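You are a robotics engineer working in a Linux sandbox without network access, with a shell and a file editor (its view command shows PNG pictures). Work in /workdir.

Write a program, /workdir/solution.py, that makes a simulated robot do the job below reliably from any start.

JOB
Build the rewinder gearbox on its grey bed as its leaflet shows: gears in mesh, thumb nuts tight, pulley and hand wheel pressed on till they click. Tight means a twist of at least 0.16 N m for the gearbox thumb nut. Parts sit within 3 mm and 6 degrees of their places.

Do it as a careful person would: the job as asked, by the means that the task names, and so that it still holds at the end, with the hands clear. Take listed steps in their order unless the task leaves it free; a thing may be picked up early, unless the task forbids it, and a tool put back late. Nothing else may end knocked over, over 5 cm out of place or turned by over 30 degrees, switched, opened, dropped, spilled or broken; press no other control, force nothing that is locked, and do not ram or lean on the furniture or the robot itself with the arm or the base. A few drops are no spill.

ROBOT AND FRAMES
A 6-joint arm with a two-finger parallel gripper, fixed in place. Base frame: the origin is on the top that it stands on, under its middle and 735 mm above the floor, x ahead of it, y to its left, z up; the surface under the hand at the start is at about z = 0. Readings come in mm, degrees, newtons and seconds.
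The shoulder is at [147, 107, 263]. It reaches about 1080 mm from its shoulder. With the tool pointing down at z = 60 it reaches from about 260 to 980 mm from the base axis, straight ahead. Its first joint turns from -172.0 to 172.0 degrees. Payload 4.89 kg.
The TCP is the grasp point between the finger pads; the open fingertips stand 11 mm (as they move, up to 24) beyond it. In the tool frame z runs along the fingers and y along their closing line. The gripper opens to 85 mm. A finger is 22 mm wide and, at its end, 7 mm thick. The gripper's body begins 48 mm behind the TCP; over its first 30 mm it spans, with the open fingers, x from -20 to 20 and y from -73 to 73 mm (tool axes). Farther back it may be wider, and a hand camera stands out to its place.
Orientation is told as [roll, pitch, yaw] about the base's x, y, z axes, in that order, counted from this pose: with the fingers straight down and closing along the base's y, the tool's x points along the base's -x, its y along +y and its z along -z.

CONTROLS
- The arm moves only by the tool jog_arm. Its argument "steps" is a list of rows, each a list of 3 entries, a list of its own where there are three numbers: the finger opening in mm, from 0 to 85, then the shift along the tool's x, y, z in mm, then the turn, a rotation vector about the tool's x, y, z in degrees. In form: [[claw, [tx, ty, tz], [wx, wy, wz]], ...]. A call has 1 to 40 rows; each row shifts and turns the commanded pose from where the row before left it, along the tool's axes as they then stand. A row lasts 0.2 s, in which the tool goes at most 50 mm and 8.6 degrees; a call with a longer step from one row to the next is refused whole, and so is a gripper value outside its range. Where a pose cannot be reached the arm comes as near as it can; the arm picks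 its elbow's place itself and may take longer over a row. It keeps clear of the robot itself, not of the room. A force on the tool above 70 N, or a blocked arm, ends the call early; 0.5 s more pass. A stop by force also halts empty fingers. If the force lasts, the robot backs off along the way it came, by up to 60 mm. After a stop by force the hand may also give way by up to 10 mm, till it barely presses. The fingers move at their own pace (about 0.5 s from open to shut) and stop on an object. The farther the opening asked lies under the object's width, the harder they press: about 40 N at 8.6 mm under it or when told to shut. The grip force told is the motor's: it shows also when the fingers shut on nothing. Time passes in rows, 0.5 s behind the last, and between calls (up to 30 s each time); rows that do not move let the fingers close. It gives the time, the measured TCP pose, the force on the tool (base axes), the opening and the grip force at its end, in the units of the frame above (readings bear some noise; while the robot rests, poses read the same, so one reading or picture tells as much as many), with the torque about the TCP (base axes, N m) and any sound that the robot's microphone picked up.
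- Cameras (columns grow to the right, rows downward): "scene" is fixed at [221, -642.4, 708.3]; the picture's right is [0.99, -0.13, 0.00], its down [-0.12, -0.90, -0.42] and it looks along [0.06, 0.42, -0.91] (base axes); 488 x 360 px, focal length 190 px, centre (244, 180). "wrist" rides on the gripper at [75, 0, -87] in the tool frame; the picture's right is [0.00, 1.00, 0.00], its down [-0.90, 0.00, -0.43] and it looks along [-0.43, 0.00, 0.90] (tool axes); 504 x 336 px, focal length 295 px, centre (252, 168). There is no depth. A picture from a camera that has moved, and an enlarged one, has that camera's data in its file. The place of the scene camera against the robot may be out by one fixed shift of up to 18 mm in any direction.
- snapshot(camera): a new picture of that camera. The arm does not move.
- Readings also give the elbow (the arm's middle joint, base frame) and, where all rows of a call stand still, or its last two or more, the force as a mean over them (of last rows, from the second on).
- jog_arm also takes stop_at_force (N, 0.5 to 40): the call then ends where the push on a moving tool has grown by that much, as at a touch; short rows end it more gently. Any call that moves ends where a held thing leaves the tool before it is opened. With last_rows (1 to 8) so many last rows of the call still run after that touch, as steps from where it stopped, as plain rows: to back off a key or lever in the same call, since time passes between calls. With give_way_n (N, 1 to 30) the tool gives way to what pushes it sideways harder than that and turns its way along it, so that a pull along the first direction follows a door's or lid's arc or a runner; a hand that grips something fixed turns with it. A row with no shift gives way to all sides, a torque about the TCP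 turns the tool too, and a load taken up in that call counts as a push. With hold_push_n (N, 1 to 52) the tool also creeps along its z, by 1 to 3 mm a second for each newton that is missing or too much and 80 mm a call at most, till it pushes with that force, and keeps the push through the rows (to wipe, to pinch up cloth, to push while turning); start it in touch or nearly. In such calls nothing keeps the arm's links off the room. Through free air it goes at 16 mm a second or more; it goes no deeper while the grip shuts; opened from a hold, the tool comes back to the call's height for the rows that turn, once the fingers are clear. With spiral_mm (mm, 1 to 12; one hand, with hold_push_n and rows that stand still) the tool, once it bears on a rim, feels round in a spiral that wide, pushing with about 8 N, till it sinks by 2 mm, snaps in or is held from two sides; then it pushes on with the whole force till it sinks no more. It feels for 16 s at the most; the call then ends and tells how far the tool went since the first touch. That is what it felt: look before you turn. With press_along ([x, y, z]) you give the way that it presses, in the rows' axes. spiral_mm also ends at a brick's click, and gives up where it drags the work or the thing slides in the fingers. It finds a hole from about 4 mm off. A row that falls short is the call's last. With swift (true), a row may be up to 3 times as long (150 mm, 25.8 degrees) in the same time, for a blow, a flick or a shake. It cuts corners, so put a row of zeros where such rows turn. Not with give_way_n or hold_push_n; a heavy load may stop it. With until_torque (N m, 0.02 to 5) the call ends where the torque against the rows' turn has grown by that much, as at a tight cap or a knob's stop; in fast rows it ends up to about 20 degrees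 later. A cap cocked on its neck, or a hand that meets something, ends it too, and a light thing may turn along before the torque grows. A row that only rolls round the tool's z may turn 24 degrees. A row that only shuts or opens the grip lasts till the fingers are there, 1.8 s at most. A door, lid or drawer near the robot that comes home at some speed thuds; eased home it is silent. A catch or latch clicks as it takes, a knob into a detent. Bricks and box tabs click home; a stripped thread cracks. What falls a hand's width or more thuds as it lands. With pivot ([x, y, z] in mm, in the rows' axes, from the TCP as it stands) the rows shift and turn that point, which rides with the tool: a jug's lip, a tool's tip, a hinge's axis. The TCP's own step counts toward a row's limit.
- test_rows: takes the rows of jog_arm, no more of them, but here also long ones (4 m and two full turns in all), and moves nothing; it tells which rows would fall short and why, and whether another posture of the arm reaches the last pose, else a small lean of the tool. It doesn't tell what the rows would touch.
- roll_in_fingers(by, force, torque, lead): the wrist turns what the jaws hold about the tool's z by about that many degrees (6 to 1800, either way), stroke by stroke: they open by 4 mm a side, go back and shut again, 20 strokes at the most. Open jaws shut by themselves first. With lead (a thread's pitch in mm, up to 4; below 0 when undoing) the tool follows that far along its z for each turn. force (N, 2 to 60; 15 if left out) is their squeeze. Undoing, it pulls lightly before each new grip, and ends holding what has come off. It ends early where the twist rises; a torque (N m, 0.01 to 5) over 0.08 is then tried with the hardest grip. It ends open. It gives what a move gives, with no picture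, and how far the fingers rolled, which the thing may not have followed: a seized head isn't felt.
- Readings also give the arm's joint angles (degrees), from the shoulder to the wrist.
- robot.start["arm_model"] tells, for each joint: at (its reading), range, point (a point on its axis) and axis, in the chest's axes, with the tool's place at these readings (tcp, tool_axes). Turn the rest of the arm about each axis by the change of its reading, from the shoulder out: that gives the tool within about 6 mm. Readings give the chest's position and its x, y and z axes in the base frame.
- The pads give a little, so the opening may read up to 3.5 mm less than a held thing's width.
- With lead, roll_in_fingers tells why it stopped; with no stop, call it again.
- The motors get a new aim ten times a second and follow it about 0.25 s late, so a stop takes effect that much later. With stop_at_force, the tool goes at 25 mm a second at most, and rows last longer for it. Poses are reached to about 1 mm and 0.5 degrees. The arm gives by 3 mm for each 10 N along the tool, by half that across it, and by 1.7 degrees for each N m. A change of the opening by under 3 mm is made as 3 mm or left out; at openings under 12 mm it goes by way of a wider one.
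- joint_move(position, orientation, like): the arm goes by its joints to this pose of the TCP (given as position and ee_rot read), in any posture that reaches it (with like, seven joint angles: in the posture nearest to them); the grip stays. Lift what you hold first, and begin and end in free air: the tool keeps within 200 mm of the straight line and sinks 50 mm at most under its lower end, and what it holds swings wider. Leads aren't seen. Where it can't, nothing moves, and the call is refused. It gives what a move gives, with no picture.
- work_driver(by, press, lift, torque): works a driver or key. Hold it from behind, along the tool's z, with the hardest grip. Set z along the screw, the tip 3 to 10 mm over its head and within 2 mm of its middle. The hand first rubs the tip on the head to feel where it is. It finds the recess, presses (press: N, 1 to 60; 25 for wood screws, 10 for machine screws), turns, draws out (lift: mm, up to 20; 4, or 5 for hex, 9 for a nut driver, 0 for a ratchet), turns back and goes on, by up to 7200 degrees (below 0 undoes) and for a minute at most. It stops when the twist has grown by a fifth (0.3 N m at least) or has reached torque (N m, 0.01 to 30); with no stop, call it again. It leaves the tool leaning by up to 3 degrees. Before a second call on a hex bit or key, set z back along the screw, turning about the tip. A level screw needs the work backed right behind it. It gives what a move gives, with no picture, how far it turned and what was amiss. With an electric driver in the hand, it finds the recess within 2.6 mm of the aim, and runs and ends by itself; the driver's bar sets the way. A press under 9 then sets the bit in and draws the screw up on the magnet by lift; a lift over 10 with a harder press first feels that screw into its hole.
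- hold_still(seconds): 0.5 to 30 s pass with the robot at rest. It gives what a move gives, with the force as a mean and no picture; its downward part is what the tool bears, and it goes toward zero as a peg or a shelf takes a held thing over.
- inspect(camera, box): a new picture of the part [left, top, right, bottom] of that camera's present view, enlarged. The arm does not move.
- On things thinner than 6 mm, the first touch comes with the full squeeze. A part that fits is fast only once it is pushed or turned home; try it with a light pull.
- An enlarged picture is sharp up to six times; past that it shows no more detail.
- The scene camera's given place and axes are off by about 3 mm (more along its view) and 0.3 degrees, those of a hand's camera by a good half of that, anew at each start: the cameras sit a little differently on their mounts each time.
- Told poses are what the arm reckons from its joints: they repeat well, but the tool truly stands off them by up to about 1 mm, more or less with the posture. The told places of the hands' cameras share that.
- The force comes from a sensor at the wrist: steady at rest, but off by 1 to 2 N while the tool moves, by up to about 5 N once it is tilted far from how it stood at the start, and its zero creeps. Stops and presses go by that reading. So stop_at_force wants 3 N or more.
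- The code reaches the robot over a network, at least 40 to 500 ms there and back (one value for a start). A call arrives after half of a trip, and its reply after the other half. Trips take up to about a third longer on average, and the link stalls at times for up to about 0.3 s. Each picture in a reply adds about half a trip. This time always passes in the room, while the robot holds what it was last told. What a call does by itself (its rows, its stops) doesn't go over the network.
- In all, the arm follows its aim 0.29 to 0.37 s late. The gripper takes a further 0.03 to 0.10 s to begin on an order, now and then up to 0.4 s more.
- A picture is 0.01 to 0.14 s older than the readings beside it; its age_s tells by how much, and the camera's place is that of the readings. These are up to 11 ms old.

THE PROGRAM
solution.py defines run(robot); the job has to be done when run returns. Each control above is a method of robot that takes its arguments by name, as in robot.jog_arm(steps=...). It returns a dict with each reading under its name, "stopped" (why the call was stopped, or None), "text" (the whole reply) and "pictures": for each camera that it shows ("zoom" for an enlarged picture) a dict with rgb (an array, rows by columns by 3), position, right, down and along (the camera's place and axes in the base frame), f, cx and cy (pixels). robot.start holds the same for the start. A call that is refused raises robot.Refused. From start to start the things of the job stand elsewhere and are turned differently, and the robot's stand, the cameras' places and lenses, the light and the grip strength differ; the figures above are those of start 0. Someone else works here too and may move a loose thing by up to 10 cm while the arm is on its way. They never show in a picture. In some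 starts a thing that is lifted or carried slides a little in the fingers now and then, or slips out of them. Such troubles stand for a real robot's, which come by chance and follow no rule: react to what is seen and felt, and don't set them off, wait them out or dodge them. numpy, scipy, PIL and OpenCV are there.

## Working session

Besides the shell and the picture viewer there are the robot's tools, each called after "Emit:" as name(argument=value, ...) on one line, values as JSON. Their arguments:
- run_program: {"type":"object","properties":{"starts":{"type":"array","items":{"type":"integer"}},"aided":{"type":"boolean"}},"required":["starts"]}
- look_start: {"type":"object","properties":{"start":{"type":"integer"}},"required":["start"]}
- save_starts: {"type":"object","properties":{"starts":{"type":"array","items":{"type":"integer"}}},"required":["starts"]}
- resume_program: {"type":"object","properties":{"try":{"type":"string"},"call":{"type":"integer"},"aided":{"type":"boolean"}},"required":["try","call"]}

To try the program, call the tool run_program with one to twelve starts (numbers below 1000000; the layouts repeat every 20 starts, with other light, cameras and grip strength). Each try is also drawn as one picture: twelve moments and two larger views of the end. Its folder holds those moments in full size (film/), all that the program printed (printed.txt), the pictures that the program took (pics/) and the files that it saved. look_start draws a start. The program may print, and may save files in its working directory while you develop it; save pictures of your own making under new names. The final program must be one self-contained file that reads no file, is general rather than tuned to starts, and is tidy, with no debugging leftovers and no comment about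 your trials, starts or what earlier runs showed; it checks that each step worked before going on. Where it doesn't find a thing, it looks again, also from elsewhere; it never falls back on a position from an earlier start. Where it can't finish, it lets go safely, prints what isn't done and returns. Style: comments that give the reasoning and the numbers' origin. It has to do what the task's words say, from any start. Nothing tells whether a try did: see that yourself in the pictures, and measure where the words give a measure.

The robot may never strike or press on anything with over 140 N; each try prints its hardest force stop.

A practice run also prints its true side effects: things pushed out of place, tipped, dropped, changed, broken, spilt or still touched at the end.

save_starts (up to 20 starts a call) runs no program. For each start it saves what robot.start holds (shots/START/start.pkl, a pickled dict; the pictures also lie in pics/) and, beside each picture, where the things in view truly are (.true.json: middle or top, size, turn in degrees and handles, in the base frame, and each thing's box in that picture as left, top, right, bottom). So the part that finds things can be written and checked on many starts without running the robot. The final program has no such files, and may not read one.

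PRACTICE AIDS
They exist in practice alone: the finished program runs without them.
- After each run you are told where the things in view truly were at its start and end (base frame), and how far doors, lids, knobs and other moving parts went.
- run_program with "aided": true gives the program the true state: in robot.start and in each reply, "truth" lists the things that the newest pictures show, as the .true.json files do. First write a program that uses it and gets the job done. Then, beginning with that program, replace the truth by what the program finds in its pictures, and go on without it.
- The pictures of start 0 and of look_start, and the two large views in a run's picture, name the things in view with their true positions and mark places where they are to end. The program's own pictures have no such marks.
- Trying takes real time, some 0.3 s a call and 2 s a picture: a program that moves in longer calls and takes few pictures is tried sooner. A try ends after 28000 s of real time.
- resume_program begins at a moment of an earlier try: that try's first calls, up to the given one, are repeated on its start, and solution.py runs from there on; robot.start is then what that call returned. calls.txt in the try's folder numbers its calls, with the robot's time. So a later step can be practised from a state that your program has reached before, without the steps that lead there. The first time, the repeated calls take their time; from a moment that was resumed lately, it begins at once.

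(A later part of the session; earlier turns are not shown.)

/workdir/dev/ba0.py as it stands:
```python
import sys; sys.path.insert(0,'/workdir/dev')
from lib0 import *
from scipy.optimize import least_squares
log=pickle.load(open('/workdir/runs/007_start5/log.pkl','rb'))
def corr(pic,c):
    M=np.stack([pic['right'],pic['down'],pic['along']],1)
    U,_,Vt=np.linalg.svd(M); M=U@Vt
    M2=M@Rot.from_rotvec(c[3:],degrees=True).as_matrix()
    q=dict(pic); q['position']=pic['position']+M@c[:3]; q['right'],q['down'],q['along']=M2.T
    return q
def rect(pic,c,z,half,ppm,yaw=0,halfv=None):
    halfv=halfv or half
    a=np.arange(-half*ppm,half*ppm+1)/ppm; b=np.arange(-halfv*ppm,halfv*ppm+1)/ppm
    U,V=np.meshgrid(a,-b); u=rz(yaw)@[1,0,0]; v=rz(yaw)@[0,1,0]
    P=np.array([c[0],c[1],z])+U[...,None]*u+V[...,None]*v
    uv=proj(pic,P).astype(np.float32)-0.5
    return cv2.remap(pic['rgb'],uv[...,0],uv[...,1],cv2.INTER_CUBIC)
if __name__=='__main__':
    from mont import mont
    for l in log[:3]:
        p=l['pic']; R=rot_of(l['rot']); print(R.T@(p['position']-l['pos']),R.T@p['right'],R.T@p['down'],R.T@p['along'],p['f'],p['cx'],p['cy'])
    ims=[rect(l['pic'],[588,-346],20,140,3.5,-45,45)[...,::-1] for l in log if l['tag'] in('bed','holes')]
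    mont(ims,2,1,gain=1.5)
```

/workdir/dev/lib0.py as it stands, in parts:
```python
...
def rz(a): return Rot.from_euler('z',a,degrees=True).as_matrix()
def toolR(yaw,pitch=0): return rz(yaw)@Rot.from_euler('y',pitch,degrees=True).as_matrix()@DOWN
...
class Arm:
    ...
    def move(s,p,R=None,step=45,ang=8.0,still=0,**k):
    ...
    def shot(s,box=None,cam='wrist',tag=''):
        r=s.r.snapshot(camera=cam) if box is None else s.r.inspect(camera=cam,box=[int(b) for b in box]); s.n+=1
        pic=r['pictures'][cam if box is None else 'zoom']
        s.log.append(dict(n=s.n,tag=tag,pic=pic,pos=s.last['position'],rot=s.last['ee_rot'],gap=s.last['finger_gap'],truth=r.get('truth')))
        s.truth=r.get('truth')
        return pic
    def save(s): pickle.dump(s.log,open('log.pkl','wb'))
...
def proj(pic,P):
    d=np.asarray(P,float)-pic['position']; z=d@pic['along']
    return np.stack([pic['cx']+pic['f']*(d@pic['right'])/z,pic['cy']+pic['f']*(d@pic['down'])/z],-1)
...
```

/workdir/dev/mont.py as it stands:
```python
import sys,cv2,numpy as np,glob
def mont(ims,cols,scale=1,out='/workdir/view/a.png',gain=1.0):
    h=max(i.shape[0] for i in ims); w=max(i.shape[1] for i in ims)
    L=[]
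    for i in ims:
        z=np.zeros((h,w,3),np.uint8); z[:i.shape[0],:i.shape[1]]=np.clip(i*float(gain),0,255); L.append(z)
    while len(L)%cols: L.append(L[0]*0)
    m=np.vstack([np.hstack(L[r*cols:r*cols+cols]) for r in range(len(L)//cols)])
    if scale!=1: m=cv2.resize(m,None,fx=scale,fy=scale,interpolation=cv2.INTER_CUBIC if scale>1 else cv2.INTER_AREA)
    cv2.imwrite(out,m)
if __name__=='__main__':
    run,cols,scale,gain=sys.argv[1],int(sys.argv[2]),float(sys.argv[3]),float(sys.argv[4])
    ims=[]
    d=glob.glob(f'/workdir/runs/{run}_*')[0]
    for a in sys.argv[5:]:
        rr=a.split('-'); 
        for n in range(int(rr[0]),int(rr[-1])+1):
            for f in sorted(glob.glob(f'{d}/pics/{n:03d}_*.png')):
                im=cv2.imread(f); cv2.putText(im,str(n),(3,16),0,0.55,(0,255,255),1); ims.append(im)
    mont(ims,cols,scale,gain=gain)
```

```bash
cd /workdir/dev; cat > prof.py <<'EOF'
from ba0 import *
from mont import mont
np.set_printoptions(precision=2,suppress=True,linewidth=160)
a=np.radians(25.48); MOUNT=np.array([[0,1,0],[-np.cos(a),0,-np.sin(a)],[-np.sin(a),0,np.cos(a)]])
def fix(l,c=np.array([-2.51,-0.63,1.3,0.16,-0.12,-0.03])):
    p=dict(l['pic']); M=np.stack([p['right'],p['down'],p['along']],1); R=M@MOUNT
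    p['position']=np.array(l['pos'])+R@[75,0,-87]
    return corr(p,c)
def load(r): return pickle.load(open(f'/workdir/runs/{r}/log.pkl','rb'))
L={l['tag']:fix(l) for l in load('006_start5')}
import json,glob
for n,t in ((4,'purple_top'),(6,'purple_side'),(9,'green_top'),(11,'green_side'),(13,'long_top'),(16,'long_side'),(23,'short_top'),(25,'short_side')):
    p={k:(np.array(v) if isinstance(v,list) else v) for k,v in json.load(open(f'/workdir/runs/005_start5/pics/{n:03d}_zoom.json')).items()}
    p['rgb']=cv2.imread(f'/workdir/runs/005_start5/pics/{n:03d}_zoom.png')[...,::-1].copy(); p['position']=p['position']-[0.65,0.1,0]
    L[t]=corr(p,np.array([-2.51,-0.63,1.3,0.16,-0.12,-0.03]))
def peaks(pic,P,T,reach):
    uv=proj(pic,P); t=proj(pic,P+T*0.01)-uv; t/=np.linalg.norm(t,axis=1,keepdims=True); n=np.c_[t[:,1],-t[:,0]]
    o=np.arange(-reach,reach+.01,0.25); g=cv2.GaussianBlur(pic['rgb'].astype(np.float32),(0,0),1.0)
    def S(d):
        q=(uv[:,None]+n[:,None]*(o[None,:,None]+d)-0.5).astype(np.float32); return cv2.remap(g,q[...,0],q[...,1],cv2.INTER_CUBIC)
    G=np.linalg.norm(S(0.7)-S(-0.7),axis=2); i=G.argmax(1); ok=(i>0)&(i<len(o)-1)&(G.max(1)>2.5)
    return uv+n*o[i][:,None],n,ok
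def fit(views,c,circles,reach=(8,5,3,3),draw=None):
    # circles: (r,z,side) side: 0 all, 1 near half, -1 far half
    x=np.r_[c,np.array([k[:2] for k in circles]).ravel()].astype(float); x0=x.copy()
    th=np.linspace(0,2*np.pi,120,endpoint=False); E=np.c_[np.cos(th),np.sin(th),0*th]; T=np.c_[-np.sin(th),np.cos(th),0*th]
    pts=lambda x,i:np.array([x[0],x[1],x[3+2*i]])+E*x[2+2*i]
    for it,rc in enumerate(reach):
        O=[]
        for p in views:
            d=p['position'][:2]-x[:2]; d/=np.linalg.norm(d)
            for i,k in enumerate(circles):
                if it==0 and i>0: continue
                q,n,ok=peaks(p,pts(x,i),T,rc); ok&=(E[:,:2]@d*k[2]>=0.2*abs(k[2])); O.append((p,i,q,n,ok))
        w=np.r_[0,0,np.full(len(x)-2,30 if it<2 else 0.3)]
        r=least_squares(lambda x:np.concatenate([((proj(p,pts(x,i))-q)*n).sum(1)[ok] for p,i,q,n,ok in O]+[(x-x0)*w]),x,loss='soft_l1',f_scale=0.4); x=r.x
    print(x[:2],[tuple(np.round(k,2).tolist()) for k in x[2:].reshape(-1,2)],'mad',np.median(abs(r.fun)).round(2))
    out=[]
    for p in views:
        im=cv2.resize(np.clip(p['rgb'][...,::-1]*1.6,0,255).astype(np.uint8),None,fx=1,fy=1)
        for i in range(len(circles)):
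            for q in proj(p,pts(x,i))[::3]: cv2.circle(im,(int(q[0]),int(q[1])),0,(0,255,255),-1)
        out.append(im)
    return out
if __name__=='__main__':
    V=lambda k:[L[k+'_top'],L[k+'_side']]; o=[]
    o+=fit(V('long'),[340,-133],[(7.1,28,0),(5.1,28,0),(4.3,27.2,-1),(7.5,27.6,1)],reach=(14,5,3,2,2))
    o+=fit(V('short'),[378,-185],[(7.1,8,0),(5.1,8,0),(4.3,7.2,-1),(7.5,0.4,1)],reach=(14,5,3,2,2))
    o+=fit(V('pillar'),[640,-498],[(8.8,49,0),(4.1,49,0),(3.3,48.2,-1),(9,0,1)],reach=(14,5,3,2,2))
    o+=fit(V('green'),[311,-219],[(4.3,19,0),(9.7,19,0),(21.5,8,0)],reach=(8,5,3,3,2))
    o+=fit(V('yellow'),[678,-551],[(4.3,19,0),(9.7,19,0),(21.5,8,0)],reach=(8,5,3,3,2))
    o+=fit(V('purple'),[510,-517],[(4.3,62,0),(7,61,0),(6,62,0)],reach=(8,5,3,3,2))
    o+=fit(V('nut'),[700,-454],[(5,14,0),(3.1,13.5,-1),(3.7,14,0)],reach=(12,5,3,3,2))
    o+=fit(V('pulley'),[838,-594],[(17,13,0),(9,14,1)],reach=(12,8,5,3,2))
    o+=fit(V('wheel'),[746,-612],[(28,12,0),(9.5,14,1)],reach=(12,8,5,3,2))
    o+=fit([L['short_side']],[414,-129],[(2.8,76,0),(4,74.8,1)],reach=(25,8,5,3,2))
    mont(o,4)
EOF
python3 prof.py
```

```text
[ 340.38 -133.08] [(7.25, 28.87), (5.01, 28.42), (4.18, 27.28), (7.05, 26.44)] mad 0.53
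[ 378.88 -185.11] [(7.26, 6.51), (5.01, 8.7), (4.15, 7.46), (7.29, 0.1)] mad 0.68
[ 640.28 -497.72] [(8.96, 47.52), (4.03, 47.95), (2.91, 49.02), (9.01, -1.15)] mad 0.3
[ 311.34 -218.34] [(4.18, 18.03), (9.52, 18.66), (21.37, 8.33)] mad 0.32
[ 678.58 -550.93] [(4.18, 16.42), (9.58, 17.47), (21.61, 6.2)] mad 0.29
[ 510.2  -516.53] [(4.25, 61.93), (6.91, 61.39), (5.94, 61.83)] mad 0.41
[ 700.11 -454.08] [(4.36, 12.49), (2.76, 14.63), (3.73, 13.46)] mad 0.68
[ 837.83 -593.58] [(16.71, 10.6), (8.56, 11.86)] mad 0.44
[ 746.1  -611.97] [(27.94, 8.94), (9.37, 12.28)] mad 0.23
[ 414.91 -128.11] [(2.76, 75.99), (3.97, 74.81)] mad 0.22
```

View /workdir/view/a.png

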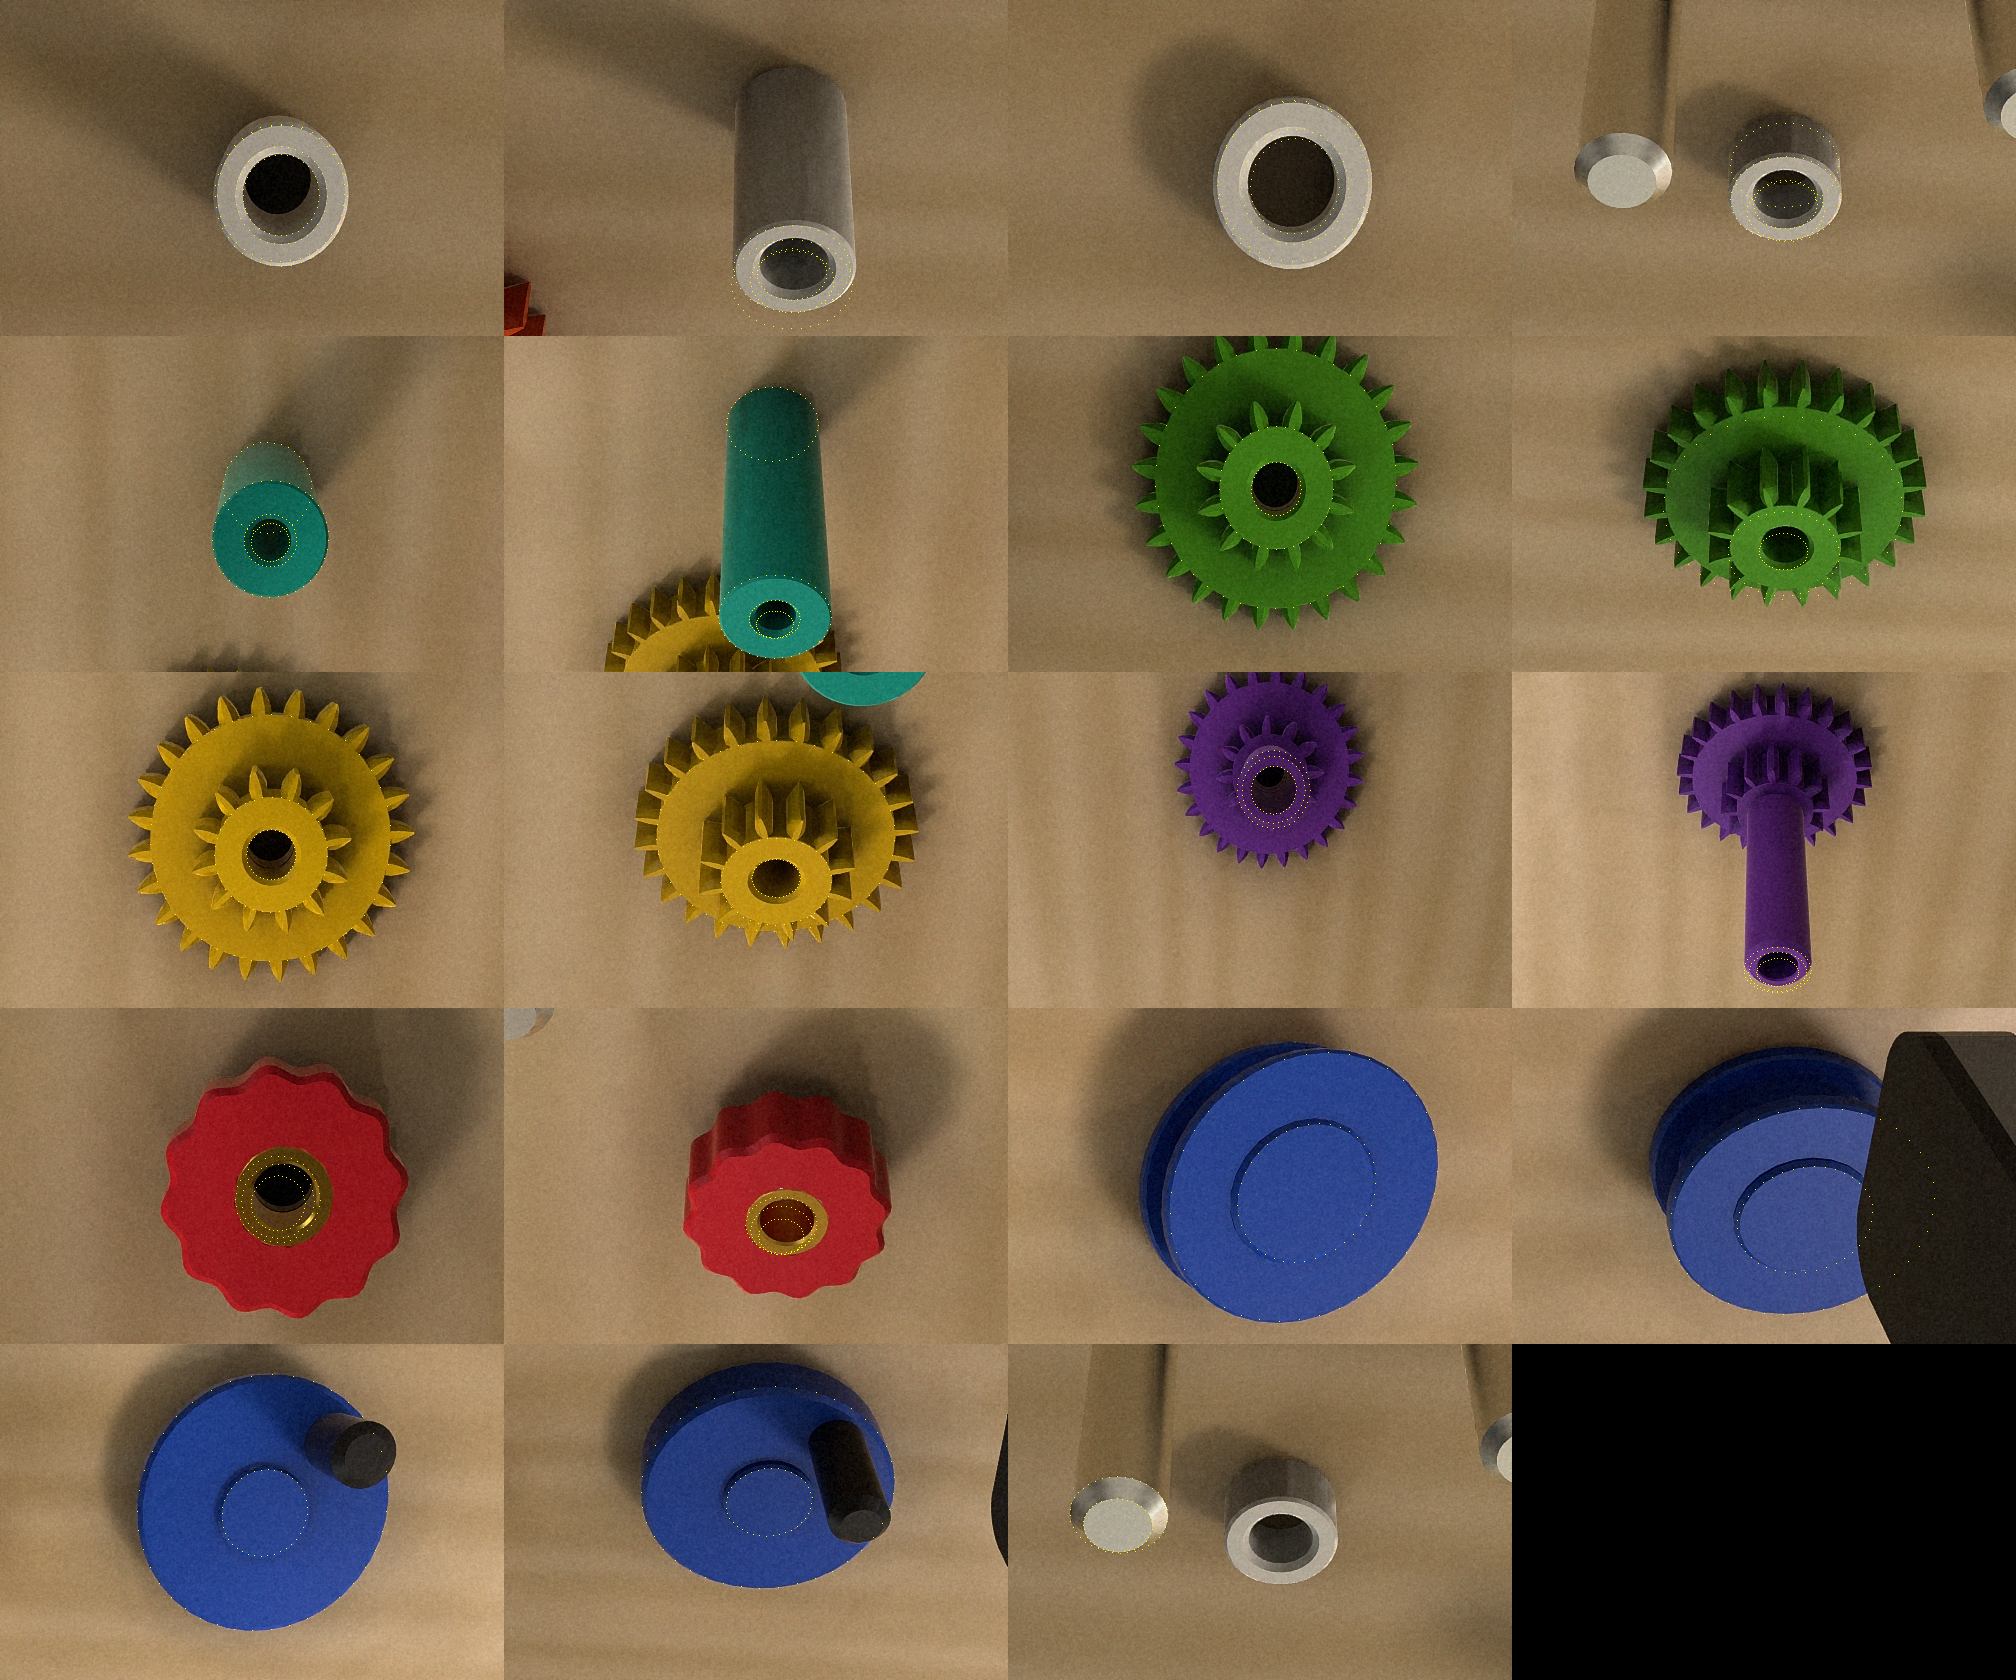

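```bash
cd /workdir
cat dev/lib0.py - > solution.py <<'EOF'
def run(robot):
    a=Arm(robot)
    a.log.append(dict(tag='scene',pic=robot.start['pictures']['scene'],truth=robot.start['truth']))
    c=np.median([t['centre'] for t in robot.start['truth']],0); az=math.degrees(math.atan2(c[1],c[0]-60))
    a.move(np.array([a.p[0],a.p[1],400]))
    for d in (-22,0,22):
        e=rz(az+d)@[1,0,0]
        a.move(np.array([60,0,400])+e*480,toolR(az+d),still=1)
        a.shot(tag='over')
        if d==0:
            a.shot([0,0,252,168],tag='z'); a.shot([252,0,504,168],tag='z')
    a.move(np.array([60,0,380])+(rz(az)@[1,0,0])*720,toolR(az),still=1)
    a.shot(tag='over')
    a.save()
EOF
```

```text
(no output)
```

Emit:
run_program(starts=[0,9,15,19], aided=true)

```text
start 0: the program ran to its end; ended at 12 s after 11 calls; force stops 0; side effects: none; picture: runs/008_start0/film.png
truly, at the start (base frame, mm): purple gear wheel middle [677.0, -606.0, 31.0], turned 49.0 degrees; green gear wheel middle [337.0, -111.0, 10.0], turned -48.0 degrees; yellow gear wheel middle [763.0, -530.0, 10.0], turned 40.0 degrees; steel shaft middle [504.0, -245.0, 40.0], turned -17.0 degrees; orange gear wheel middle [384.0, -25.0, 16.0], turned -109.0 degrees; cover pillar middle [683.0, -460.0, 25.0], turned -88.0 degrees; cover pillar middle [540.0, -615.0, 25.0], turned 13.0 degrees; gearbox cover middle [409.0, -528.0, 4.0], turned -70.0 degrees; gearbox thumb nut middle [478.0, -443.0, 7.0], turned 23.0 degrees; gearbox thumb nut middle [875.0, -353.0, 7.0], turned -139.0 degrees; belt pulley middle [619.0, -326.0, 7.0], turned 21.0 degrees; hand wheel middle [599.0, -676.0, 19.0], turned 119.0 degrees; gearbox leaflet middle [686.0, -181.0, 133.0], turned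 -44.0 degrees; shaft rack middle [455.0, -230.0, 10.0], turned -17.0 degrees
truly, at the end (base frame, mm): steel shaft middle [406.0, -215.0, 40.0], turned -17.0 degrees; purple gear wheel middle [677.0, -606.0, 31.0], turned 49.0 degrees; steel shaft middle [439.0, -225.0, 40.0], turned -17.0 degrees; green gear wheel middle [337.0, -111.0, 10.0], turned -48.0 degrees; steel shaft middle [471.0, -235.0, 40.0], turned -17.0 degrees; yellow gear wheel middle [763.0, -530.0, 10.0], turned 40.0 degrees; steel shaft middle [504.0, -245.0, 40.0], turned -17.0 degrees; orange gear wheel middle [384.0, -25.0, 16.0], turned -109.0 degrees; cover pillar middle [683.0, -460.0, 25.0], turned -88.0 degrees; cover pillar middle [540.0, -615.0, 25.0], turned 13.0 degrees; gearbox cover middle [409.0, -528.0, 4.0], turned -70.0 degrees; gearbox thumb nut middle [478.0, -443.0, 7.0], turned 23.0 degrees; gearbox thumb nut middle [875.0, -353.0, 7.0], turned -139.0 degrees; belt pulley middle [619.0, -326.0, 7.0], turned 21.0 degrees; hand wheel middle [599.0, -676.0, 19.0], turned 119.0 degrees; gearbox leaflet middle [686.0, -181.0, 133.0], turned -44.0 degrees
move 1 [ 588.4 -253.   400. ] err [ 0.3 -0.1  0.3] [-0.1  0.  -0. ] F [-0.1, -0.3, 0.1] gap 85.0 
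move 2 [ 300.  -415.7  400. ] err [ 0.27 -0.23  0.1 ] [-0.09 -0.05 -0.  ] F [-0.5, -0.3, 0.6] gap 85.0 
move 4 [ 438.3 -295.5  400. ] err [ 0.73 -0.61  0.1 ] [-0.31  0.25 -0.2 ] F [-0.2, -0.4, 0.2] gap 85.0 
move 8 [ 521.4 -132.3  400. ] err [ 0.68  0.07 -0.2 ] [-0.19  0.06 -0.1 ] F [-1.2, -0.3, 0.6] gap 85.0 
move 10 [ 627.4 -443.2  380. ] err [0.3  0.43 0.4 ] [ 0.08 -0.06 -0.  ] F [0.0, -0.2, 0.3] gap 85.0

start 9: the program ran to its end; ended at 15 s after 11 calls; force stops 0; side effects: none; picture: runs/008_start9/film.png
truly, at the start (base frame, mm): short gear spacer middle [676.0, -351.0, 4.0], turned -166.0 degrees; purple gear wheel middle [271.0, -292.0, 31.0], turned -29.0 degrees; medium gear spacer middle [834.0, -115.0, 9.0], turned -34.0 degrees; green gear wheel middle [676.0, -61.0, 10.0], turned 55.0 degrees; steel shaft middle [806.0, -363.0, 40.0], turned 176.0 degrees; long gear spacer middle [822.0, -460.0, 14.0], turned -32.0 degrees; yellow gear wheel middle [415.0, -380.0, 10.0], turned -120.0 degrees; steel shaft middle [772.0, -361.0, 40.0], turned 176.0 degrees; orange gear wheel middle [790.0, -237.0, 16.0], turned -5.0 degrees; cover pillar middle [627.0, -403.0, 25.0], turned 118.0 degrees; cover pillar middle [294.0, -518.0, 25.0], turned 105.0 degrees; gearbox cover middle [397.0, -28.0, 4.0], turned 152.0 degrees; gearbox thumb nut middle [544.0, -400.0, 7.0], turned -56.0 degrees; belt pulley middle [198.0, -139.0, 7.0], turned 131.0 degrees; hand wheel middle [175.0, -216.0, 19.0], turned -64.0 degrees; gearbox leaflet middle [547.0, -544.0, 133.0], turned 180.0 degrees
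truly, at the end (base frame, mm): steel shaft middle [874.0, -368.0, 40.0], turned 176.0 degrees; short gear spacer middle [676.0, -351.0, 4.0], turned -166.0 degrees; purple gear wheel middle [271.0, -292.0, 31.0], turned -29.0 degrees; steel shaft middle [840.0, -365.0, 40.0], turned 176.0 degrees; medium gear spacer middle [834.0, -115.0, 9.0], turned -34.0 degrees; green gear wheel middle [676.0, -61.0, 10.0], turned 55.0 degrees; steel shaft middle [806.0, -363.0, 40.0], turned 176.0 degrees; long gear spacer middle [822.0, -460.0, 14.0], turned -32.0 degrees; yellow gear wheel middle [415.0, -380.0, 10.0], turned -120.0 degrees; steel shaft middle [772.0, -361.0, 40.0], turned 176.0 degrees; extra long gear spacer middle [894.0, -151.0, 19.0], turned -20.0 degrees; orange gear wheel middle [790.0, -237.0, 16.0], turned -5.0 degrees; cover pillar middle [627.0, -403.0, 25.0], turned 118.0 degrees; cover pillar middle [294.0, -518.0, 25.0], turned 105.0 degrees; gearbox cover middle [397.0, -28.0, 4.0], turned 152.0 degrees; gearbox thumb nut middle [154.0, -347.0, 7.0], turned -85.0 degrees
move 1 [ 286.5 -406.3  400. ] err [-0.1  0.  -0.2] [0. 0. 0.] F [-0.4, -0.2, 0.4] gap 85.1 
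move 2 [ 328.1 -398.1  400. ] err [ 0.26 -0.38 -0.1 ] [ 0.25 -0.19  0.14] F [-0.5, 0.1, 0.3] gap 85.1 
move 4 [ 457.8 -268.7  400. ] err [-0.05  0.19  0.1 ] [0.   0.   0.04] F [-0.4, 0.1, 0.2] gap 85.1 
move 8 [ 529.4 -100.1  400. ] err [-0.14  0.52  0.  ] [-0.29  0.06 -0.16] F [-0.5, -0.2, 0.5] gap 85.1 
move 10 [ 656.6 -403.   380. ] err [-0.43  0.23 -0.2 ] [-0.03  0.14  0.04] F [0.0, -0.1, -0.1] gap 85.1

start 15: the program ran to its end; ended at 11 s after 11 calls; force stops 0; side effects: none; picture: runs/008_start15/film.png
truly, at the start (base frame, mm): steel shaft middle [857.0, -411.0, 40.0], turned 177.0 degrees; short gear spacer middle [587.0, -243.0, 4.0], turned 108.0 degrees; purple gear wheel middle [303.0, -249.0, 31.0], turned 169.0 degrees; steel shaft middle [823.0, -409.0, 40.0], turned 177.0 degrees; green gear wheel middle [899.0, -302.0, 10.0], turned -81.0 degrees; steel shaft middle [789.0, -407.0, 40.0], turned 177.0 degrees; long gear spacer middle [422.0, -136.0, 14.0], turned 7.0 degrees; yellow gear wheel middle [441.0, -51.0, 10.0], turned 78.0 degrees; steel shaft middle [755.0, -406.0, 40.0], turned 177.0 degrees; orange gear wheel middle [795.0, -333.0, 16.0], turned -29.0 degrees; cover pillar middle [494.0, -368.0, 25.0], turned -92.0 degrees; cover pillar middle [163.0, -303.0, 25.0], turned 109.0 degrees; gearbox cover middle [841.0, -96.0, 4.0], turned 159.0 degrees; gearbox thumb nut middle [526.0, -106.0, 7.0], turned 162.0 degrees; gearbox thumb nut middle [384.0, -290.0, 7.0], turned -115.0 degrees; belt pulley middle [338.0, -354.0, 7.0], turned -76.0 degrees
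truly, at the end (base frame, mm): steel shaft middle [857.0, -411.0, 40.0], turned 177.0 degrees; short gear spacer middle [587.0, -243.0, 4.0], turned 108.0 degrees; purple gear wheel middle [303.0, -249.0, 31.0], turned 169.0 degrees; steel shaft middle [823.0, -409.0, 40.0], turned 177.0 degrees; medium gear spacer middle [973.0, -265.0, 9.0], turned 71.0 degrees; green gear wheel middle [899.0, -302.0, 10.0], turned -81.0 degrees; steel shaft middle [789.0, -407.0, 40.0], turned 177.0 degrees; long gear spacer middle [422.0, -136.0, 14.0], turned 7.0 degrees; yellow gear wheel middle [441.0, -51.0, 10.0], turned 78.0 degrees; steel shaft middle [755.0, -406.0, 40.0], turned 177.0 degrees; orange gear wheel middle [795.0, -333.0, 16.0], turned -29.0 degrees; cover pillar middle [494.0, -368.0, 25.0], turned -92.0 degrees; cover pillar middle [163.0, -303.0, 25.0], turned 109.0 degrees; gearbox cover middle [841.0, -96.0, 4.0], turned 159.0 degrees; gearbox thumb nut middle [526.0, -106.0, 7.0], turned 162.0 degrees; gearbox thumb nut middle [384.0, -290.0, 7.0], turned -115.0 degrees
move 1 [ 487.8 -393.4  400. ] err [ 0.3  0.3 -0.1] [-0.1  0.   0. ] F [0.0, -0.3, -0.4] gap 85.3 
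move 2 [ 346.5 -385.1  400. ] err [-0.41  0.31 -0.3 ] [ 0.    0.   -0.15] F [0.0, -0.5, -0.2] gap 85.3 
move 4 [ 469.9 -249.7  400. ] err [ 0.29  0.54 -0.2 ] [0.05 0.09 0.15] F [-1.2, -0.5, 0.2] gap 85.3 
move 8 [533.6 -78.  400. ] err [-0.02  0.7  -0.3 ] [-0.28  0.15  0.15] F [-0.7, -0.9, 0.3] gap 85.3 
move 10 [ 674.9 -374.6  380. ] err [-0.07 -0.48  0.2 ] [-0.09  0.05 -0.05] F [-0.9, -0.3, 0.2] gap 85.3

start 19: the program ran to its end; ended at 11 s after 11 calls; force stops 0; side effects: none; picture: runs/008_start19/film.png
truly, at the start (base frame, mm): purple gear wheel middle [856.0, 220.0, 31.0], turned 51.0 degrees; medium gear spacer middle [416.0, 289.0, 9.0], turned -17.0 degrees; green gear wheel middle [493.0, -39.0, 10.0], turned 7.0 degrees; steel shaft middle [309.0, 188.0, 40.0], turned -26.0 degrees; long gear spacer middle [533.0, 281.0, 14.0], turned -1.0 degrees; yellow gear wheel middle [942.0, 221.0, 10.0], turned -96.0 degrees; steel shaft middle [340.0, 173.0, 40.0], turned -26.0 degrees; extra long gear spacer middle [688.0, 48.0, 19.0], turned -4.0 degrees; orange gear wheel middle [256.0, 411.0, 16.0], turned 65.0 degrees; cover pillar middle [529.0, 26.0, 25.0], turned -169.0 degrees; cover pillar middle [627.0, 157.0, 25.0], turned -67.0 degrees; gearbox cover middle [529.0, 89.0, 4.0], turned 9.0 degrees; gearbox thumb nut middle [697.0, -45.0, 7.0], turned -106.0 degrees; gearbox thumb nut middle [528.0, 153.0, 7.0], turned 11.0 degrees; hand wheel middle [869.0, 37.0, 19.0], turned -149.0 degrees; gearbox leaflet middle [585.0, 451.0, 133.0], turned 0.0 degrees
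truly, at the end (base frame, mm): purple gear wheel middle [856.0, 220.0, 31.0], turned 51.0 degrees; medium gear spacer middle [416.0, 289.0, 9.0], turned -17.0 degrees; green gear wheel middle [493.0, -39.0, 10.0], turned 7.0 degrees; long gear spacer middle [533.0, 281.0, 14.0], turned -1.0 degrees; yellow gear wheel middle [942.0, 221.0, 10.0], turned -96.0 degrees; extra long gear spacer middle [688.0, 48.0, 19.0], turned -4.0 degrees; orange gear wheel middle [256.0, 411.0, 16.0], turned 65.0 degrees; cover pillar middle [529.0, 26.0, 25.0], turned -169.0 degrees; cover pillar middle [627.0, 157.0, 25.0], turned -67.0 degrees; gearbox cover middle [529.0, 89.0, 4.0], turned 9.0 degrees; gearbox thumb nut middle [697.0, -45.0, 7.0], turned -106.0 degrees; gearbox thumb nut middle [528.0, 153.0, 7.0], turned 11.0 degrees; belt pulley middle [891.0, 388.0, 7.0], turned -54.0 degrees; hand wheel middle [869.0, 37.0, 19.0], turned -149.0 degrees; gearbox leaflet middle [585.0, 451.0, 133.0], turned 0.0 degrees
move 1 [387.3 487.2 400. ] err [-0.5  0.  -0.4] [ 0.1 -0.1  0. ] F [-0.5, -0.5, -1.4] gap 85.2 
move 2 [539.5 -22.6 400. ] err [-0.17  0.06 -0.4 ] [0.3  0.09 0.09] F [0.0, 0.0, -0.9] gap 85.2 
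move 4 [513.  158.7 400. ] err [-0.51  0.3  -0.2 ] [ 0.13 -0.06  0.09] F [0.4, -1.0, -1.3] gap 85.2 
move 8 [420.6 316.8 400. ] err [-1.07  0.06 -0.5 ] [-0.01 -0.14  0.19] F [0.6, -0.5, -1.0] gap 85.2 
move 10 [739.5 238.  380. ] err [-0.41 -0.15 -0.6 ] [-0.07  0.19 -0.21] F [-0.4, -0.7, -0.8] gap 85.2
```

```bash
ls /workdir/runs
```

```text
002_start1
003_start5
004_start5
005_start5
006_start5
007_start5
008_start0
008_start15
008_start19
008_start9
```

```bash
cd /workdir/dev; python3 - <<'EOF'
import pickle
from mont import mont
ims=[]
for s in (0,9,15,19):
    L=pickle.load(open(f'/workdir/runs/008_start{s}/log.pkl','rb'))
    ims+=[L[i]['pic']['rgb'][...,::-1] for i in (1,2,4,6)]
mont(ims,4,0.95)
EOF
```

```text
(no output)
```

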